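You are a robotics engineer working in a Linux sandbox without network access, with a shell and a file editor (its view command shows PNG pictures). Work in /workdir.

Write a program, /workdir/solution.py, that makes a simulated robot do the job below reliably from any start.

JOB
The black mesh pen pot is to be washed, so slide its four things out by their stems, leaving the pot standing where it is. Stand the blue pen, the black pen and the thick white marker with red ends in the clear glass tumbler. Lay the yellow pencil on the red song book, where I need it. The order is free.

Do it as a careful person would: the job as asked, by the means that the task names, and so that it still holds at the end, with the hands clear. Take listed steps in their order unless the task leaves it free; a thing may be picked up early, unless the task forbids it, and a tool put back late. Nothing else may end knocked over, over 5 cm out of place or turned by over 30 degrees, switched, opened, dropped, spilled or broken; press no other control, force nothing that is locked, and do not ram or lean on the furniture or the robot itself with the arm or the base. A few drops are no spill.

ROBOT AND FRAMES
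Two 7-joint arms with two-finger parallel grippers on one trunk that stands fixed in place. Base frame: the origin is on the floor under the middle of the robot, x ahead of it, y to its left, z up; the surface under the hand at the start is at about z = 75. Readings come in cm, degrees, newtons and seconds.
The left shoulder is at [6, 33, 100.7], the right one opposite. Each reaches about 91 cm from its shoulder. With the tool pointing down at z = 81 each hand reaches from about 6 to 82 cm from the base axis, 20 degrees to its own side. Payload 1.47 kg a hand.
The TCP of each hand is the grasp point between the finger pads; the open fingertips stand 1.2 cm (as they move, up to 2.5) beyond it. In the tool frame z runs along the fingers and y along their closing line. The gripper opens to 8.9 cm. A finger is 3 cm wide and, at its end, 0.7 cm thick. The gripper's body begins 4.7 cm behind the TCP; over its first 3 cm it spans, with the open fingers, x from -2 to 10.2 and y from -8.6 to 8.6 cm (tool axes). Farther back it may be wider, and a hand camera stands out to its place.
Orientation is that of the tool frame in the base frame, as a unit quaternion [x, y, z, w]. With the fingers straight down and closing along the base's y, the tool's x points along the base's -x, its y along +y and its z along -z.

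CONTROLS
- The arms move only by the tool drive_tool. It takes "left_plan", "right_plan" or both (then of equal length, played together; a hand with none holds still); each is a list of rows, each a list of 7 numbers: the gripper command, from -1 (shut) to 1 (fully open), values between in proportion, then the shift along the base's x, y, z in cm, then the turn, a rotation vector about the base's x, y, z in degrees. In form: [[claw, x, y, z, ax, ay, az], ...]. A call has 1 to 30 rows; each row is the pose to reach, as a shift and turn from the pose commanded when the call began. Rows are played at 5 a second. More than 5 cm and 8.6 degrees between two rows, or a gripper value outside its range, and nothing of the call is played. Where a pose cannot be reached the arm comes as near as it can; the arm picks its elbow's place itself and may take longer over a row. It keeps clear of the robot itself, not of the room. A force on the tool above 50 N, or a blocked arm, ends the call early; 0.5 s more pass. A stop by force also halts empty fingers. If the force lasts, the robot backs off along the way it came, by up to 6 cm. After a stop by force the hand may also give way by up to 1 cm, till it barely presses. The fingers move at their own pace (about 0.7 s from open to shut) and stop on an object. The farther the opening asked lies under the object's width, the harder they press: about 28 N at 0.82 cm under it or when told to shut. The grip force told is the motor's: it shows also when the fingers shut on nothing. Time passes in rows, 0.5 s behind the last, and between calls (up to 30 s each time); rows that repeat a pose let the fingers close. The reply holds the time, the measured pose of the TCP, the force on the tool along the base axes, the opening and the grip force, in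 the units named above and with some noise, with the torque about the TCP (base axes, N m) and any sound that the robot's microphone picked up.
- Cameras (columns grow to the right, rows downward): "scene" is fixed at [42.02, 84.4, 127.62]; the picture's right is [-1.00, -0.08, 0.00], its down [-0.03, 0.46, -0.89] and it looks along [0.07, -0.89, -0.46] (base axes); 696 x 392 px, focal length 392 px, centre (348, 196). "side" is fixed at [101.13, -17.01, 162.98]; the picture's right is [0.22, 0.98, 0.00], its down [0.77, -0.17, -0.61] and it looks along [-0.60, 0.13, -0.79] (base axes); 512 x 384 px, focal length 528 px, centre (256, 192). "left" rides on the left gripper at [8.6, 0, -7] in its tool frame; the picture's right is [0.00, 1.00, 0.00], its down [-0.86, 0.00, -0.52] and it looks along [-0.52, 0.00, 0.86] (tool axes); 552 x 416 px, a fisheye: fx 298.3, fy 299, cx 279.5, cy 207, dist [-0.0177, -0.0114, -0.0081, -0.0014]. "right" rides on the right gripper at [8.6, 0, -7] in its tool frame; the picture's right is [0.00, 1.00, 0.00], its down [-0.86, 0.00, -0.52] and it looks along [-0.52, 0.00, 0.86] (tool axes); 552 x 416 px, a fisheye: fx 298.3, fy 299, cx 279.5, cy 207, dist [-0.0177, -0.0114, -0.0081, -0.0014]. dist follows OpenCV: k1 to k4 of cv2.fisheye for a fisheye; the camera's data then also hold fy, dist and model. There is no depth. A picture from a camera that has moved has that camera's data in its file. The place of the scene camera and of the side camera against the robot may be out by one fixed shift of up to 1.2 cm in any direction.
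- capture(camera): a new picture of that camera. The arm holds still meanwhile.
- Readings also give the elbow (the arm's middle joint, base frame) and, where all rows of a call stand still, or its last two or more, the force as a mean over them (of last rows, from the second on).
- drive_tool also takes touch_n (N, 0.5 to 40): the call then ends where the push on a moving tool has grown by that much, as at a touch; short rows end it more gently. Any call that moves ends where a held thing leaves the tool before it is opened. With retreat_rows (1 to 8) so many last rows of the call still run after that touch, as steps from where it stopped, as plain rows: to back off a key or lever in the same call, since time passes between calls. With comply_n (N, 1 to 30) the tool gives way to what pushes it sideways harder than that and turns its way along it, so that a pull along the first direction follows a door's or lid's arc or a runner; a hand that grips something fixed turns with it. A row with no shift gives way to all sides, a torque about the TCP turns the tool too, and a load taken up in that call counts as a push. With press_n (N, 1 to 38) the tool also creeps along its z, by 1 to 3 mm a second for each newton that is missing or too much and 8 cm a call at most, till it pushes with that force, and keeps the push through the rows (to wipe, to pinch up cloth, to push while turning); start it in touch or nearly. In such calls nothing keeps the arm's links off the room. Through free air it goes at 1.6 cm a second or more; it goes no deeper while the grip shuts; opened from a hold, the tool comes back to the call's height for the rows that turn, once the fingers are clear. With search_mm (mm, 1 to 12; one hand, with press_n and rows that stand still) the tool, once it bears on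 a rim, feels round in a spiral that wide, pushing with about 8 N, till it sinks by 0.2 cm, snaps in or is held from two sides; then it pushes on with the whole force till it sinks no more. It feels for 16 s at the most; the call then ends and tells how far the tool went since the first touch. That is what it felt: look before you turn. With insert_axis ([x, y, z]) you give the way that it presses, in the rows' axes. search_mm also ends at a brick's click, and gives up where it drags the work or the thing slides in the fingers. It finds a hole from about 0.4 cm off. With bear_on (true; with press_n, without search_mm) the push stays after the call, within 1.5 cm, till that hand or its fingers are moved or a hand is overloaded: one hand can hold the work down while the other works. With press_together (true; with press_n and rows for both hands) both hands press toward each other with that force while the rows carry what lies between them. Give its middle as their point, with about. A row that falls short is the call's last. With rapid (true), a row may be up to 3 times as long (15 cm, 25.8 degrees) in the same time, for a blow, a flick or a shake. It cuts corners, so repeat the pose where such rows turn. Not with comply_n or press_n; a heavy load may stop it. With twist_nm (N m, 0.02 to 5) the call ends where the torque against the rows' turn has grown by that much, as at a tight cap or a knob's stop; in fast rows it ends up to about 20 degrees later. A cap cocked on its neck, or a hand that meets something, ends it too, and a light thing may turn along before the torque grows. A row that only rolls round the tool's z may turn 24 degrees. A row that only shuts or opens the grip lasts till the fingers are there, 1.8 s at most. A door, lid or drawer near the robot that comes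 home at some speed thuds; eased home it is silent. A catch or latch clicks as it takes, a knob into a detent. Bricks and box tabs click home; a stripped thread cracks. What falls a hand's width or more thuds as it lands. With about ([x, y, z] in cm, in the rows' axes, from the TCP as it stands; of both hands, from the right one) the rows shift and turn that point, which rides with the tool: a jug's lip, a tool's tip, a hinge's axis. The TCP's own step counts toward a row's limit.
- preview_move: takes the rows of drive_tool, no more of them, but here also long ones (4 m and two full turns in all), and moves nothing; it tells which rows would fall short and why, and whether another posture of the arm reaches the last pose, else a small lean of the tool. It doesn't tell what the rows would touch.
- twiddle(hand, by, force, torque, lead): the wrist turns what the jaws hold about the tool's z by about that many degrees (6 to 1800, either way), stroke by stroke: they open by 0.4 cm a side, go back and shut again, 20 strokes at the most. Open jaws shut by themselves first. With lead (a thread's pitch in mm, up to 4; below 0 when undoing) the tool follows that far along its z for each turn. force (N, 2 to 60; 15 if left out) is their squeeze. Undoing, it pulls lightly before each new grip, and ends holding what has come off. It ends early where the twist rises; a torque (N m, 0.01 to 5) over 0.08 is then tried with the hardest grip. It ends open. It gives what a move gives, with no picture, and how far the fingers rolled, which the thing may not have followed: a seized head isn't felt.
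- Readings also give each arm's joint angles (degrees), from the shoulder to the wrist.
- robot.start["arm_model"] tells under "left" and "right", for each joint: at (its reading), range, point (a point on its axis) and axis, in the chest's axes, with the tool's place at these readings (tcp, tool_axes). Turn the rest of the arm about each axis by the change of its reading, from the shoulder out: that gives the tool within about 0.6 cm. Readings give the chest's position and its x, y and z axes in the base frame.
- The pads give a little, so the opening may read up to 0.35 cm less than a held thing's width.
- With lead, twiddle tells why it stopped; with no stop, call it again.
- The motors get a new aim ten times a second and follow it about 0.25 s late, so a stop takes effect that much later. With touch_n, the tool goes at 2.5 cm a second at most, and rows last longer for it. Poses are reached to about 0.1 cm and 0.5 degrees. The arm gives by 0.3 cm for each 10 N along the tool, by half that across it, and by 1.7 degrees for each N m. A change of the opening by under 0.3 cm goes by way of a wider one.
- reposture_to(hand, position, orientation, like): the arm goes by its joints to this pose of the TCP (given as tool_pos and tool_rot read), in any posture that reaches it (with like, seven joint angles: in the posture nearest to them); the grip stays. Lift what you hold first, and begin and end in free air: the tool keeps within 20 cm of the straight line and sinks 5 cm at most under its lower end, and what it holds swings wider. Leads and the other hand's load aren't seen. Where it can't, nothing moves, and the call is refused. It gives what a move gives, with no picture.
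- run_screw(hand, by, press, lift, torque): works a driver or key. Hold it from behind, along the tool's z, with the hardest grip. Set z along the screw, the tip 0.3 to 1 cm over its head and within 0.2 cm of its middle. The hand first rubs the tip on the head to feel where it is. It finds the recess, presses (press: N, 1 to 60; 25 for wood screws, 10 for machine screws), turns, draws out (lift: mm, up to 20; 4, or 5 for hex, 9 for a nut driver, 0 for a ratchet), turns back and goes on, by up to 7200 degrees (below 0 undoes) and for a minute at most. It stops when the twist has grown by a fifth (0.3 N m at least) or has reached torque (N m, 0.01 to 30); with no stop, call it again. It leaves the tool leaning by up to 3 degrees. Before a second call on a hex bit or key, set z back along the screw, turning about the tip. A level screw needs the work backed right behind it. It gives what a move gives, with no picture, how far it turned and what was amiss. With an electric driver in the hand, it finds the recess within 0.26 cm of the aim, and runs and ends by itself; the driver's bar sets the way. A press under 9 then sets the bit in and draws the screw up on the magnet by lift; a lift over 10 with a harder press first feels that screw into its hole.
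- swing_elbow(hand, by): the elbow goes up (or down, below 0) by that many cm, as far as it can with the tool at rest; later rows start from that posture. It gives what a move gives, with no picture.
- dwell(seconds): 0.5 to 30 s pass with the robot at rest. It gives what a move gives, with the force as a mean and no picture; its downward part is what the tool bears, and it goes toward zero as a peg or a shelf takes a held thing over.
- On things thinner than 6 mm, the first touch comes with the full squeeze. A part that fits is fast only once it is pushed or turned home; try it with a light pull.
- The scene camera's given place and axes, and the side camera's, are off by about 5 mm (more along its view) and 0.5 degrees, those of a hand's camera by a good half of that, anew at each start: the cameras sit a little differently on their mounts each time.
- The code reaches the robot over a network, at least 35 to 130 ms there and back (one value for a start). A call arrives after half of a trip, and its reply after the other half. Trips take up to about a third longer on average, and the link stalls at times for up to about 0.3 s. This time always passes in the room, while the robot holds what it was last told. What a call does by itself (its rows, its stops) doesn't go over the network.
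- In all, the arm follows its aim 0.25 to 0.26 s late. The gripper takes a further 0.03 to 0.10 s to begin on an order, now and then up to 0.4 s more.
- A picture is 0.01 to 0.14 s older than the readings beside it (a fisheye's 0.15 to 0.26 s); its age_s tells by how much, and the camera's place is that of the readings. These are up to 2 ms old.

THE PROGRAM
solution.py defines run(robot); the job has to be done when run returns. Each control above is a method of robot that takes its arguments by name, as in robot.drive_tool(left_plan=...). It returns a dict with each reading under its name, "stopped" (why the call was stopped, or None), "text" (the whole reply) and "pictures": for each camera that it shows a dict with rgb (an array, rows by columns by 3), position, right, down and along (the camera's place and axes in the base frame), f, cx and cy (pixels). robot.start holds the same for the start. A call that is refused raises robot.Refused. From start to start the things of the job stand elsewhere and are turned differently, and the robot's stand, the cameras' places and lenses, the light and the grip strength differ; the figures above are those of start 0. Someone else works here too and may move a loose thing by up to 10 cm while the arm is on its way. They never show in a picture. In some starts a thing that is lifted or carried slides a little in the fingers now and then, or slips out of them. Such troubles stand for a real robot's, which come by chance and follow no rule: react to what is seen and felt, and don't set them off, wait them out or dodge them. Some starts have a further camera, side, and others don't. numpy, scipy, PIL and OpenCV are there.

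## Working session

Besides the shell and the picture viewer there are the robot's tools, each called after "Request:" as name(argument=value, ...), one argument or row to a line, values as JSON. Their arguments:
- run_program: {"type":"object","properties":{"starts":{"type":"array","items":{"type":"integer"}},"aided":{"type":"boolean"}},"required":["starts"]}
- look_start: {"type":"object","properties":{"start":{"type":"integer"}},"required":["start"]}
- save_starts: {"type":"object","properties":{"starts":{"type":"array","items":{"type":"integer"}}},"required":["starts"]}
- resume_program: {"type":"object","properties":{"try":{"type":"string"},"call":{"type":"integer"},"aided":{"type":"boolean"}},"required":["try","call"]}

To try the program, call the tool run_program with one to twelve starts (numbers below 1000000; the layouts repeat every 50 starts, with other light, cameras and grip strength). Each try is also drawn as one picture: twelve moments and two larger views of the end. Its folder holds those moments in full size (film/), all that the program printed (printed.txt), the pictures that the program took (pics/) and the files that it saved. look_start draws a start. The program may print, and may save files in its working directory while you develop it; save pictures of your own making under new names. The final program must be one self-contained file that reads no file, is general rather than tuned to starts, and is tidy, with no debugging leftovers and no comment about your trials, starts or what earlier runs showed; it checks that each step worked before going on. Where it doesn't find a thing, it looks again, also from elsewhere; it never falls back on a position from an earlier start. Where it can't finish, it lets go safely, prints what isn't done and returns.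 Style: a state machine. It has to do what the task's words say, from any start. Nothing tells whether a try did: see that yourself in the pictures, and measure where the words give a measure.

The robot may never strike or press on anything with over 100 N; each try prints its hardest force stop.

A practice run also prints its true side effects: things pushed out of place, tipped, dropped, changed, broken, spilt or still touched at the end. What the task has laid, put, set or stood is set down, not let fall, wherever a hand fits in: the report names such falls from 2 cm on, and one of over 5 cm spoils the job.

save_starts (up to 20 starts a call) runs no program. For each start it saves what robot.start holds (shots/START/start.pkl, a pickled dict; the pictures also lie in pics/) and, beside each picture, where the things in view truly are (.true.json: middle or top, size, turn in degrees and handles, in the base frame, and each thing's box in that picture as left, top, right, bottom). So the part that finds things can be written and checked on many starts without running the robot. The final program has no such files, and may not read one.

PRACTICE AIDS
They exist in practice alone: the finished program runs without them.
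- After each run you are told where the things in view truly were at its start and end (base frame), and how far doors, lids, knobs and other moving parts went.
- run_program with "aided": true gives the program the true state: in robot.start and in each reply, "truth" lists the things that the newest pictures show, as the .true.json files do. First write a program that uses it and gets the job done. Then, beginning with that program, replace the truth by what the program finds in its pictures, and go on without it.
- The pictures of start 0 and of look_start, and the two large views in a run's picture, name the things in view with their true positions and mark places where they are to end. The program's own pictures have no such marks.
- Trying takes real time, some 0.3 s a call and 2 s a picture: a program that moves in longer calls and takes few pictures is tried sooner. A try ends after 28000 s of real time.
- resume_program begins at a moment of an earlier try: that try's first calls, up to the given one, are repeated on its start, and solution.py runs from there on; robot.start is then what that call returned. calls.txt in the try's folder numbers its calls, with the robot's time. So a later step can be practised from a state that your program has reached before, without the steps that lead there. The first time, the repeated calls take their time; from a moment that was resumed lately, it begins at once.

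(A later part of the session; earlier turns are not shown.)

```bash
cd /workdir && ls && wc -l src/*.py && cat build.py && cat src/a_base.py
```

```text
brief.sh
build.py
c1.pkl
c2.pkl
cal0.py
cal1.py
devlib.py
ed.py
exp1.py
lib2.py
m2.py
mont.py
o1.txt
o2.txt
old
pics
prof.py
px1.pkl
px2.pkl
ring2.pkl
runs
shots
solution.py
src
start0
summ.py
t_black.py
t_blue.py
t_bp.py
t_cache.py
t_col.py
t_dbg.py
t_desk.py
t_false.py
t_insp.py
t_ly2.py
t_lying.py
t_pot.py
t_prof.py
t_px.py
t_ring.py
t_ring2.py
t_see.py
t_survey.py
t_there.py
tr.sh
v
  260 src/a_base.py
  365 src/b_see.py
  452 src/c_move.py
  470 src/d_job.py
   64 src/exp2.py
   69 src/kin.py
   85 src/z_dev.py
 1765 total
import sys,re
src=''.join(open(f'src/{n}.py').read() for n in ('a_base','b_see','c_move','d_job'))
if sys.argv[1]=='dev': src+=open('src/z_dev.py').read().replace('DEV_OPTIONS',repr(sys.argv[2:]))
else: src=''.join(l for l in src.splitlines(True) if not re.match(r'\s*trace(_rod|_held)?\(',l) and not l.rstrip().endswith('#dev'))
compile(src,'solution.py','exec')
open(sys.argv[2] if len(sys.argv)>2 and sys.argv[1]!='dev' else 'solution.py','w').write(src)
"""Empty the pen pot: stand the three pens in the tumbler, lay the pencil on the song book.

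Lengths are in cm, angles in degrees and forces in newtons, all in the base frame unless a
name says otherwise. A pose is a pair: the TCP's place and the tool's axes as matrix columns.
"""
from collections import Counter
from dataclasses import dataclass, replace
from enum import Enum, auto
from functools import partial
from itertools import product

import cv2
import numpy as np
from scipy.optimize import least_squares
from scipy.spatial.transform import Rotation

DESK = 75.0
WORK_AREA = np.array([[28.0, -64.0], [84.0, 64.0]])
UP = np.array([0.0, 0.0, 1.0])
FINE = 0.125

TOOL_DOWN = np.diag([-1.0, 1.0, -1.0])
CAMERA_AT = np.array([8.6, 0.0, -7.0])
CAMERA_LOOKS = np.array([-0.517, 0.0, 0.856])
CAMERA_PITCH = 58.9
FULL_OPENING = 8.9

RANDOM = np.random.default_rng(0)


# ---------------------------------------------------------------- geometry

def unit(v):
    v = np.asarray(v, float)
    return v / (np.linalg.norm(v, axis=-1, keepdims=True) + 1e-12)


def heading(angle):
    """Level unit vectors at these angles from the base's x."""
    a = np.radians(angle)
    return np.stack([np.cos(a), np.sin(a), np.zeros_like(a)], -1)


def turn(vector):
    """Rotation matrices of rotation vectors."""
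    vector = np.asarray(vector, float)
    flat = Rotation.from_rotvec(vector.reshape(-1, 3), degrees=True).as_matrix()
    return flat.reshape(vector.shape + (3,))


def turn_between(start, end):
    """Rotation vectors that take the first orientations to the second."""
    delta = end @ np.swapaxes(start, -1, -2)
    flat = Rotation.from_matrix(delta.reshape(-1, 3, 3)).as_rotvec(degrees=True)
    return flat.reshape(delta.shape[:-1])


def rotate(R, v):
    return (R @ np.asarray(v, float)[..., None])[..., 0]


def tool_axes(yaw, tilt):
    """The tool pointing down, tilted towards the heading yaw, with its camera behind it."""
    return turn([0, 0, yaw]) @ turn([0, -tilt, 0]) @ TOOL_DOWN


def grid(low, high, step):
    """Points that fill a box, in an array shaped like the box."""
    ticks = [np.arange(a, b + 1e-6, step) for a, b in zip(low, high)]
    return np.stack(np.meshgrid(*ticks, indexing="ij"), -1)


def spheres(points, radius):
    """Rows of (x, y, z, radius)."""
    return np.column_stack([points, np.full(len(points), radius)])


def apart(a, b):
    """The distance between places, seen from above."""
    return np.linalg.norm(a[..., :2] - b[..., :2], axis=-1)


def ramp(value, zero, one):
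    return np.clip((value - zero) / (one - zero), 0, 1)


def climb(score, start, spread, rounds=14, samples=90):
    """Maximise a vectorised score near a guess; gives the best vector and its score."""
    centre, spread = np.array(start, float), np.array(spread, float)
    best = centre
    for _ in range(rounds):
        trials = centre + RANDOM.normal(size=(samples, len(centre))) * spread
        trials[:2] = best, centre
        scores = score(trials)
        elite = trials[np.argsort(-scores)[:samples // 7]]
        spread = 0.4 * spread + 0.6 * np.sqrt(((elite - centre) ** 2).mean(0))
        best, centre = elite[0], elite.mean(0)
    return best, float(scores.max())


# ---------------------------------------------------------------- the things

@dataclass(frozen=True)
class Kind:
    """A pen or pencil. Its bands are (from, to, colour), measured from its blunt end.

    Its gauge is the least and the most that the fingers read when they are shut on it.
    """
    name: str
    length: float
    radius: float
    gauge: tuple
    bands: tuple
    goal: str

    @property
    def main_band(self):
        return max(self.bands, key=lambda band: band[1] - band[0])


MARKER = Kind("marker", 13.5, 0.87, (1.4, 2.15), ((0, 0.6, "red"), (0.6, 8.8, "white"), (8.8, 12.8, "red")), "tumbler")
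BLUE_PEN = Kind("blue pen", 14.2, 0.5, (0.85, 1.4), ((0.8, 9.1, "blue"), (9.1, 12.7, "black")), "tumbler")
BLACK_PEN = Kind("black pen", 14.2, 0.5, (0.85, 1.4), ((0.85, 12.7, "black"),), "tumbler")
PENCIL = Kind("pencil", 17.2, 0.38, (0.45, 0.9), ((2.1, 15.6, "yellow"),), "book")
KINDS = (MARKER, BLUE_PEN, PENCIL, BLACK_PEN)


@dataclass
class Rod:
    """Where a pen or pencil is: its blunt end, and the direction from there to its point."""
    kind: Kind
    end: np.ndarray
    axis: np.ndarray
    score: float = 0.0

    def at(self, distance):
        return self.end + np.asarray(distance, float)[..., None] * self.axis

    @property
    def middle(self):
        return self.at(self.kind.length / 2)

    @property
    def ends(self):
        return self.at([0, self.kind.length])

    @property
    def foot(self):
        return min(self.ends, key=lambda point: point[2])

    @property
    def head(self):
        return max(self.ends, key=lambda point: point[2])

    def balls(self):
        """Spheres (x, y, z, radius) that fill the rod."""
        radius = self.kind.radius
        return spheres(self.at(np.linspace(radius / 2, self.kind.length - radius / 2, 24)), radius + 0.05)

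    def in_tool(self, pose):
        return replace(self, end=(self.end - pose[0]) @ pose[1], axis=self.axis @ pose[1])

    def in_base(self, pose):
        return replace(self, end=pose[0] + pose[1] @ self.end, axis=pose[1] @ self.axis)


@dataclass
class Cup:
    """The pot or the tumbler: heights of its rim and inner floor, and its radii there."""
    name: str
    rim: float
    floor: float
    rim_radius: float
    floor_radius: float
    centre: np.ndarray = None

    def point(self, z):
        return np.array([*self.centre, z])

    def balls(self):
        """Spheres (x, y, z, radius) that outline the wall."""
        rings = [self.point(self.rim - drop) + self.rim_radius * heading(np.arange(0, 360, step))
                 for drop, step in ((0.05, 9), (2, 20), (4.5, 20), (7, 20))]
        return spheres(np.vstack(rings), 0.18)

    def dark_parts(self):
        """Spheres that cover the rim and, of the pot, also the floor."""
        rim = self.point(self.rim) + self.rim_radius * heading(np.arange(0, 360, 3))
        if self.name != POT.name:
            return spheres(rim, 0.1)
        floor = grid([-4, -4, 0], [4, 4, 0], 0.4).reshape(-1, 3)
        floor = floor[np.linalg.norm(floor, axis=1) < self.floor_radius + 0.1]
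        return spheres(np.vstack([rim, self.point(self.floor) + floor]), 0.24)

    def holds(self, rod):
        foot, head = rod.foot, rod.head
        return apart(foot, self.centre) < self.rim_radius and foot[2] < self.rim - 4 and head[2] > self.rim


POT = Cup("pot", DESK + 9.7, DESK + 0.35, 3.9, 3.7)
TUMBLER = Cup("tumbler", DESK + 9.2, DESK + 1.0, 3.92, 2.7)


@dataclass
class Book:
    """The song book; its yaw is the heading of its long side."""
    centre: np.ndarray
    yaw: float
    name = "book"
    top = DESK + 1.4
    half_size = np.array([10.5, 7.75])

    def point(self, z):
        return np.array([*self.centre, z])

    def inset(self, points):
        """How far inside the cover's edges these points lie, seen from above."""
        local = (points[..., :2] - self.centre) @ turn([0, 0, self.yaw])[:2, :2]
        return (self.half_size - np.abs(local)).min(-1)

    def holds(self, rod):
        return (self.inset(rod.ends).min() > -1 and self.inset(rod.middle) > 2
                and rod.head[2] < self.top + 1.8)


# ---------------------------------------------------------------- the gripper's shape

def fingertip(opening):
    """How far beyond the TCP the fingertips stand; they ride on swinging links."""
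    return np.sqrt(5.5 ** 2 - (opening / 2 - 0.9) ** 2) - 3.0


def gripper_boxes(opening, shut_to=None):
    """Low and high corners, in tool axes, of the boxes that fill the gripper's +y half.

    With shut_to they also fill the room that the fingers sweep while they shut so far.
    """
    outer = opening / 2
    inner = outer if shut_to is None else shut_to / 2
    tip = fingertip(opening)
    return np.array([
        [[-1.55, inner, tip - 2.1], [1.55, outer + 0.75, tip]],
        [[-1.6, inner, tip - 4.2], [1.6, outer + 1.4, tip - 2.1]],
        [[-1.8, inner + 0.2, tip - 5.4], [1.8, outer + 2.6, tip - 4.2]],
        [[-1.8, min(inner + 0.2, 1.2), -8.0], [1.8, outer + 4.2, tip - 5.4]],
        [[-2.3, 0, -7.7], [2.3, 5.2, -4.7]],
        [[-4.0, 0, -26.0], [4.0, 5.6, -7.7]],
        [[-6.6, 0, -13.0], [-3.0, 3.8, -7.7]],
        [[6.6, 0, -11.0], [11.0, 2.2, -5.2]],
        [[3.0, 0, -14.0], [9.0, 1.2, -8.0]],
    ])


def box_edges(boxes):
    """Points along the edges of the gripper's boxes and of their mirror images, box by box."""
    parts = np.array(list(product(np.linspace(0, 1, 5), (0, 1), (0, 1))))
    points = boxes[:, :1] + parts * (boxes[:, 1:] - boxes[:, :1])
    return np.concatenate([points, points * [1, -1, 1]])
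```

```bash
cd /workdir && cat src/b_see.py
```

```text
# ---------------------------------------------------------------- seeing

class View:
    """One picture of a hand camera, as maps of how well each pixel fits each colour."""

    def __init__(self, picture, mount, opening, held):
        """mount is the camera's shift and turn on its hand; calibrate() refines it in place."""
        self.picture, self.mount = picture, mount
        self.told_axes = np.column_stack([picture[key] for key in ("right", "down", "along")])
        self.open = self._open_pixels(opening, held)
        self.maps = self._colour_maps()

    @property
    def position(self):
        return self.picture["position"] + self.told_axes @ self.mount[:3]

    @property
    def axes(self):
        return self.told_axes @ turn(self.mount[3:])

    def _pixels(self, local):
        """Fisheye projection of points in the camera's axes."""
        lens = self.picture
        x, y, z = np.moveaxis(local.astype(np.float32), -1, 0)
        off = np.hypot(x, y) + 1e-6
        angle = np.minimum(np.arctan2(off, z), 1.25)
        k1, k2, k3, k4 = map(float, lens["dist"])
        square = angle * angle
        scale = angle * (1 + square * (k1 + square * (k2 + square * (k3 + square * k4)))) / off
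        return np.stack([lens["cx"] + lens["f"] * scale * x, lens["cy"] + lens["fy"] * scale * y], -1)

    def _open_pixels(self, opening, held):
        """1 where neither the gripper, a held rod nor the lens's border hides the room."""
        lens = self.picture
        mask = np.zeros(lens["rgb"].shape[:2], np.uint8)
        cv2.circle(mask, (int(lens["cx"]), int(lens["cy"])), int(0.95 * lens["f"]), 1, -1)
        axes = np.column_stack([[0, 1, 0], np.cross(CAMERA_LOOKS, [0, 1, 0]), CAMERA_LOOKS])
        parts = list(box_edges(gripper_boxes(opening)[:5]))
        if held is not None:
            parts.append(np.vstack([held.ends + [0, side * held.kind.radius, 0] for side in (-1, 1)]))
        for part in parts:
            outline = cv2.convexHull(self._pixels((part - CAMERA_AT) @ axes).astype(np.int32))
            cv2.fillConvexPoly(mask, outline, 0)
        return cv2.erode(mask, np.ones((9, 9)), borderValue=0).astype(np.float32)

    def _colour_maps(self):
        """Colours are judged against the desk's wood, which takes out the light and the cast."""
        rgb = cv2.GaussianBlur(self.picture["rgb"].astype(np.float32), (0, 0), 0.7)
        red, green, blue = np.moveaxis(np.log(rgb + 5), -1, 0)
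        warm, cool = red - green, blue - green
        wood = (self.open > 0) & (np.abs(warm - 0.42) < 0.2) & (np.abs(cool + 0.62) < 0.3)
        if wood.sum() < 2000:
            wood = self.open > 0
        warm, cool = warm - np.median(warm[wood]), cool - np.median(cool[wood])
        self.light = np.log(rgb @ np.float32([0.3, 0.59, 0.11]) + 5)
        self.light -= np.percentile(self.light[wood], 35)
        grey = cool - warm
        self.warmth = -grey
        red, blue = ramp(warm, 0.25, 0.55), ramp(grey, 0.8, 1.25)
        yellow = ramp(-cool, 0.3, 0.75) * ramp(warm, 0.15, 0.05)
        white = ramp(grey, 0.25, 0.5) * ramp(grey, 1.2, 0.95) * ramp(self.light, -0.05, 0.35)
        plain = (1 - red) * (1 - blue) * (1 - yellow)
        maps = {
            "red": red,
            "yellow": yellow,
            "blue": blue,
            "white": white,
            "black": ramp(grey - self.light, 0.4, 1.15) * plain,
            "grey": ramp(grey, 0.25, 0.55),
            "wood": ramp(grey, 0.55, 0.35) * ramp(self.light, -1.0, -0.7) * plain,
            "plain": plain * (1 - white),
        }
        return {name: (values * self.open).astype(np.float32) for name, values in maps.items()}

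    def thin(self, colour):
        """The map of a colour without its broad patches."""
        disc = cv2.getStructuringElement(cv2.MORPH_ELLIPSE, (41, 41) if colour == "white" else (25, 25))
        return cv2.morphologyEx(self.maps[colour], cv2.MORPH_TOPHAT, disc)

    def discount(self, balls, colours=("black", "plain")):
        """Take the pixels that these spheres cover out of the evidence for these colours."""
        local = (balls[:, :3] - self.position) @ self.axes
        sizes = self.picture["f"] * balls[:, 3] / np.linalg.norm(local, axis=1)
        keep = np.ones_like(self.open)
        for pixel, size in zip(np.rint(self._pixels(local)).astype(int).tolist(), sizes):
            cv2.circle(keep, pixel, int(size + 1), 0, -1)
        for colour in colours:
            self.maps[colour] *= keep

    def sample(self, images, points):
        """The values of up to four images where these points show, along a last axis."""
        pixels = self._pixels((points - self.position) @ self.axes).reshape(-1, 2)
        count = len(pixels)
        pixels = np.resize(pixels, (count // 1024 + 1, 1024, 2)).astype(np.float32)
        values = cv2.remap(np.dstack(images), pixels, None, cv2.INTER_LINEAR)
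        return values.reshape(-1, len(images))[:count].reshape(points.shape[:-1] + (len(images),))


def mean_seen(views, image_of, points, least=1.0):
    """The mean of a map at these points, over the views that show them."""
    total = sum(view.sample([image_of(view), view.open], points) for view in views)
    return total[..., 0] / np.maximum(total[..., 1], least)


def rim_scores(view, cup, points):
    """For each point of a fine grid as a cup's centre: how much of its rim is seen, and could be.

    The pot's rim is a colourless line on the warm wood, the tumbler's a thin dark one.
    """
    image, gap = (view.warmth, 0.45) if cup.name == POT.name else (view.light, 0.3)
    values, shows = np.moveaxis(view.sample([image, view.open], points), -1, 0)
    reach = int((cup.rim_radius + gap) / FINE) + 2
    values, shows = np.pad(values, reach), np.pad(cv2.erode(shows.copy(), np.ones((7, 7))), reach)
    rows, columns = points.shape[:2]

    def shifted(image, offset):
        row, column = reach + np.rint(offset[:2] / FINE).astype(int)
        return image[row:row + rows, column:column + columns]

    found, shown = 0.0, 0.0
    arcs = heading(np.arange(0, 360, 3.6)).reshape(-1, 5, 3)
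    for arc in arcs:
        inside, on, outside = (sum(shifted(values, spoke * (cup.rim_radius + off)) for spoke in arc) / len(arc)
                               for off in (-gap, 0, gap))
        line = ramp(np.minimum(inside, outside) - on, 0.04, 0.17)
        visible = shifted(shows, arc[2] * cup.rim_radius)
        found = found + visible * (line + cv2.dilate(line, np.ones((3, 3)))) / 2
        shown = shown + visible
    return np.array([found, shown]) / len(arcs)


def level_grid(near, reach, z, step):
    """A level grid round a point, or over the whole work area."""
    low, high = WORK_AREA if near is None else (near[:2] - reach, near[:2] + reach)
    return grid([*low, z], [*high, z], step)[:, :, 0]


def peak(scores, points):
    """The place and the value of the highest score on a grid."""
    best = np.unravel_index(scores.argmax(), scores.shape)
    return points[best][:2].copy(), scores[best]


def rim_near(view, cup, reach):
    """The best rim within reach of a cup's noted place: its centre, its score and its visible share."""
    points = level_grid(cup.centre, reach + cup.rim_radius + 0.6, cup.rim, FINE)
    found, shown = rim_scores(view, cup, points)
    near = apart(points, cup.centre) < reach
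    scores = cv2.GaussianBlur(found / (shown + 0.2), (0, 0), 0.7) * near
    return (*peak(scores, points), shown[near].mean())


def find_cup(views, cup, near=None, not_at=()):
    """Find a cup by its rim; the pot's floor is a grey disc, while the tumbler's shows the wood."""
    points = level_grid(near, 17, cup.rim, FINE)
    rims = [rim_scores(view, cup, points) for view in views]
    slack = np.ones((5, 5) if near is not None else (9, 9))
    found = sum((rim[0] + 2 * cv2.dilate(rim[0], slack)) / 3 for rim in rims)
    scores = found / (sum(rim[1] for rim in rims) + 0.4)
    points[..., 2] = cup.floor
    grey = mean_seen(views, lambda view: view.maps["grey"], points)
    radius = np.linalg.norm(grid([-5, -5], [5, 5], FINE), axis=-1)
    floor, around = (cv2.filter2D(grey, -1, part / part.sum(), borderType=cv2.BORDER_CONSTANT)
                     for part in (radius < 3.7, (radius > 4.2) & (radius < 5)))
    scores *= ramp(floor - around, 0.1, 0.4) if cup.name == POT.name else ramp(floor - around, 0.55, 0.35)
    wood = cv2.blur(mean_seen(views, lambda view: view.maps["wood"], points), (141, 141))
    scores *= ramp(wood, 0.25, 0.45)
    for place in not_at:
        scores[apart(points, place) < 6] = 0
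    if near is not None:
        scores[apart(points, near) > 12] = 0
    centre, score = peak(scores, points)
    trace('cup', cup.name, len(views), centre, 'score %.2f floor %.2f wood %.2f second %.2f' % (score, (floor - around).ravel()[scores.argmax()], wood.ravel()[scores.argmax()], scores[np.linalg.norm(points[..., :2] - centre, axis=-1) > 4].max()))
    return replace(cup, centre=centre) if score > 0.2 else None


def rim_sighting(views, cup):
    """A rim's height, and the told places, the told axes and the rays of the views of its middle."""
    rays = []
    for view in views:
        centre, score, _ = rim_near(view, cup, 1.5)
        if score > 0.3:
            ray = (np.array([*centre, cup.rim]) - view.position) @ view.axes
            rays.append((view.picture["position"], view.told_axes, ray))
    return (cup.rim, *map(np.array, zip(*rays))) if len(rays) > 2 else None


def rim_hits(mount, height, places, axes, rays):
    """Where the rays of a sighting meet the rim's level, if the camera is mounted so."""
    places, ways = places + axes @ mount[:3], rotate(axes @ turn(mount[3:]), rays)
    return (places + ways * (height - places[:, 2:]) / ways[:, 2:])[:, :2]


def calibrate(mount, sightings):
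    """Refine a camera's mount in place, so that the rays of each sighting meet in one point."""
    def misses(trial):
        hits = [rim_hits(trial, *sighting) for sighting in sightings]
        return np.concatenate([trial / 0.25] + [(hit - hit.mean(0)).ravel() / 0.08 for hit in hits])

    mount[:] = least_squares(misses, np.zeros(6), loss="soft_l1", f_scale=2.0).x


def cover_weights(book, points):
    """Weights that add up to 1 for a red cover on a desk that is not red."""
    inset = book.inset(points)
    weights = (inset > 0) * np.where(inset < 2.5, 1.0, 0.2) - 1.0 * ((inset <= 0) & (inset > -2.5))
    return weights / np.abs(weights).sum()


def redness(views, points):
    """1 where the views show red and -1 where they show wood; glare and other things give 0."""
    return mean_seen(views, lambda view: view.maps["red"] - view.maps["wood"], points)


def find_book(views, near=None):
    """Find the red rectangle of the book's cover."""
    points, offsets = level_grid(near, 30, Book.top, 0.5), grid([-17, -17], [17, 17], 0.5)
    red = redness(views, points)
    fits = []
    for yaw in range(0, 180, 4):
        weights = cover_weights(Book(np.zeros(2), yaw), offsets)
        centre, score = peak(cv2.filter2D(red, -1, weights, borderType=cv2.BORDER_CONSTANT), points)
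        fits.append((score, Book(centre, yaw)))
    score, book = max(fits, key=lambda fit: fit[0])
    trace('book', len(views), book, 'score %.2f' % score)
    return book if score > 0.3 else None


def still_there(view, thing):
    """Whether a view shows a cup or the book in its noted place; None if it cannot tell."""
    if thing.name == Book.name:
        points = level_grid(thing.centre, 17, Book.top, 0.5)
        weights, red = cover_weights(thing, points), redness([view], points)
        shown = np.abs(weights * red).sum()
        trace('   there? book %.2f shown %.2f' % ((weights * red).sum() / (shown + 1e-6), shown))
        return None if shown < 0.3 else bool((weights * red).sum() > 0.4 * shown)
    _, score, shown = rim_near(view, thing, 1.0)
    steep = unit(view.position - thing.point(thing.rim))[2] > 0.45
    trace('   there? %s %.2f shown %.2f' % (thing.name, score, shown), steep)
    return bool(score > 0.27) if shown > 0.35 and steep else None


def rod_scores(views, kind, ends, axes):
    """How well the views show a bar with this kind's bands and width at each trial place."""
    stations = np.arange(-1.4, kind.length + 1.5, 0.4)
    colours = sorted({band[2] for band in kind.bands})
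    wanted = np.zeros((len(stations), len(colours)))
    for start, stop, colour in kind.bands:
        wanted[(stations >= start) & (stations < stop), colours.index(colour)] = 1
    unwanted = np.outer(wanted.sum(1) == 0, [colour == kind.main_band[2] for colour in colours])
    flank = kind.radius + 0.3
    across = np.array([-flank, -0.6 * kind.radius, 0, 0.6 * kind.radius, flank])
    bulge = np.array([0, 0.8, 1, 0.8, 0]) * kind.radius
    spine = ends[:, None] + stations[:, None] * axes[:, None]
    total = 0.0
    for view in views:
        side = np.cross(axes, unit(view.position - spine[:, len(stations) // 2]))
        broadside, side = np.linalg.norm(side, axis=1), unit(side)
        lanes = across[:, None] * side[:, None] + bulge[:, None] * np.cross(side, axes)[:, None]
        telling = view.maps["plain"] if colours == ["black"] else view.open
        seen = view.sample([view.maps[colour] for colour in colours] + [telling],
                           spine[:, :, None] + lanes[:, None])
        visible = seen[:, :, 1:4, -1:].min(2)
        beside = seen[:, :, ::4, :-1]
        bar = seen[:, :, 1:4, :-1].mean(2) - 0.8 * beside.max(2) - 0.2 * beside.min(2)
        evidence = ((bar - 0.2) * wanted - np.maximum(bar, 0) * unwanted) * visible
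        total = total + evidence.sum((1, 2)) * ramp(broadside, 0.1, 0.6)
    return total / wanted.sum() / len(views)


def fit_rod(views, guess, spread, penalty):
    """Refine a rod's place; penalty(ends, axes) weighs against unlikely places."""
    kind = guess.kind
    across = unit(np.cross(guess.axis, [0.6, 0.7, 0.2]))
    frame = np.array([across, np.cross(guess.axis, across), guess.axis])

    def places(x):
        axes = unit(guess.axis + x[:, 3:] @ frame[:2] / 5)
        return guess.at(5) + x[:, :3] @ frame - 5 * axes, axes

    def score(x):
        return rod_scores(views, kind, *places(x)) - penalty(*places(x))

    best, value = climb(score, np.zeros(5), spread * np.array([1, 1, 2.5, 1, 1]))
    ends, axes = places(best[None])
    return Rod(kind, ends[0], axes[0], value)


def find_rod(views, kind, low, high, penalty):
    """The best fit of a rod inside a box: lines through the voxels of its colour, refined."""
    step = 0.4
    start, stop, colour = kind.main_band
    voxels = grid(low, high, step)
    evidence = mean_seen(views, lambda view: view.thin(colour), voxels, least=min(len(views), 2.0))
    order = np.argsort(-evidence, axis=None)[:900]
    seeds = voxels.reshape(-1, 3)[order]
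    chance = evidence.ravel()[order].astype(float) ** 4 + 1e-9
    first, second = seeds[RANDOM.choice(len(seeds), (2, 40000), p=chance / chance.sum())]
    span = np.linalg.norm(second - first, axis=1)
    usable = np.flatnonzero((span > 2) & (span < stop - start))[:12000]
    if not len(usable):
        return None
    axes = unit(second[usable] - first[usable])
    lead = start + RANDOM.random(len(usable)) * (stop - start - span[usable])
    ends = first[usable] - lead[:, None] * axes
    points = ends[:, None] + np.linspace(start, stop, 14)[:, None] * axes[:, None]
    cells = np.rint((points - low) / step).astype(int) + 1
    cells = np.clip(cells, 0, np.array(evidence.shape) + 1)
    rough = np.pad(evidence, 1)[tuple(np.moveaxis(cells, -1, 0))].mean(1) - penalty(ends, axes)
    keep = np.argsort(-rough)[:500]
    ends, axes = ends[keep], axes[keep]
    scores = rod_scores(views, kind, ends, axes) - penalty(ends, axes)
    fits = []
    for _ in range(3):
        best = scores.argmax()
        fits.append(fit_rod(views, Rod(kind, ends[best], axes[best]), 0.2, penalty))
        alike = (np.linalg.norm(ends - ends[best], axis=1) < 2) & (axes @ axes[best] > 0.97)
        scores[alike] = -9
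    return max(fits, key=lambda rod: rod.score)


def standing_in(cup, kind):
    """A penalty for the places of a rod that does not stand on this cup's floor."""
    def penalty(ends, axes):
        feet = ends + kind.length * axes * (axes[:, 2:] < 0)
        rise = (cup.rim - feet[:, 2:]) / np.maximum(np.abs(axes[:, 2:]), 0.3)
        at_rim = feet + rise * axes * np.sign(axes[:, 2:])
        outside = (np.maximum(apart(feet, cup.centre) - cup.floor_radius, 0)
                   + np.maximum(apart(at_rim, cup.centre) - cup.rim_radius, 0))
        return 0.05 * np.abs(feet[:, 2] - cup.floor) + 0.1 * outside
    return penalty


def lying_about(kind, book):
    """A penalty for the places of a rod that does not rest on the desk or the book.

    It is mild for a raised end: a fallen rod may lean on something, or have landed upright.
    """
    def penalty(ends, axes):
        points = ends[:, None] + np.linspace(0, kind.length, 7)[:, None] * axes[:, None]
        underside, inset = points[..., 2] - kind.radius * (1 - axes[:, 2:] ** 2), book.inset(points)
        sunk = (np.where(inset > 1, Book.top, DESK) - underside).max(1)
        afloat = (underside - np.where(inset > -1, Book.top, DESK)).min(1)
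        astray = np.maximum(sunk, 0) + np.maximum(afloat, 0)
        raised = underside.max(1) - underside.min(1)
        return np.interp(astray, (0, 0.4, 1.8, 12), (0, 0.06, 0.07, 1.1)) + 0.015 * np.minimum(raised, 5)
    return penalty


def find_others(views, book, cups):
    """Spheres over what is neither the desk's wood nor a thing of the job.

    The first set covers all of it, down to cables; the second stands for the bulk of broad things.
    """
    points = level_grid(None, 0, DESK, 0.5)
    wood, shown = np.moveaxis([view.sample([view.maps["wood"], view.open], points) for view in views], -1, 0)
    elsewhere = (book.inset(points) < -2) & np.all([apart(points, cup.centre) > 8 for cup in cups], axis=0)
    elsewhere &= shown.max(0) > 0.5
    marked = [cv2.dilate(np.uint8(other), np.ones((5, 5))) for other in (shown - wood > 0.5) | (shown < 0.5)]
    marked = elsewhere & np.all(marked, axis=0)
    broad = cv2.erode(np.uint8(elsewhere & (wood.max(0) < 0.5)), np.ones((7, 7)))
    bases = points[::4, ::4][broad[::4, ::4] > 0]
    return (spheres(points[::2, ::2][marked[::2, ::2]], 0.8),
            spheres(np.vstack([bases + 2 * UP, bases + 6 * UP]), 2.5))
```

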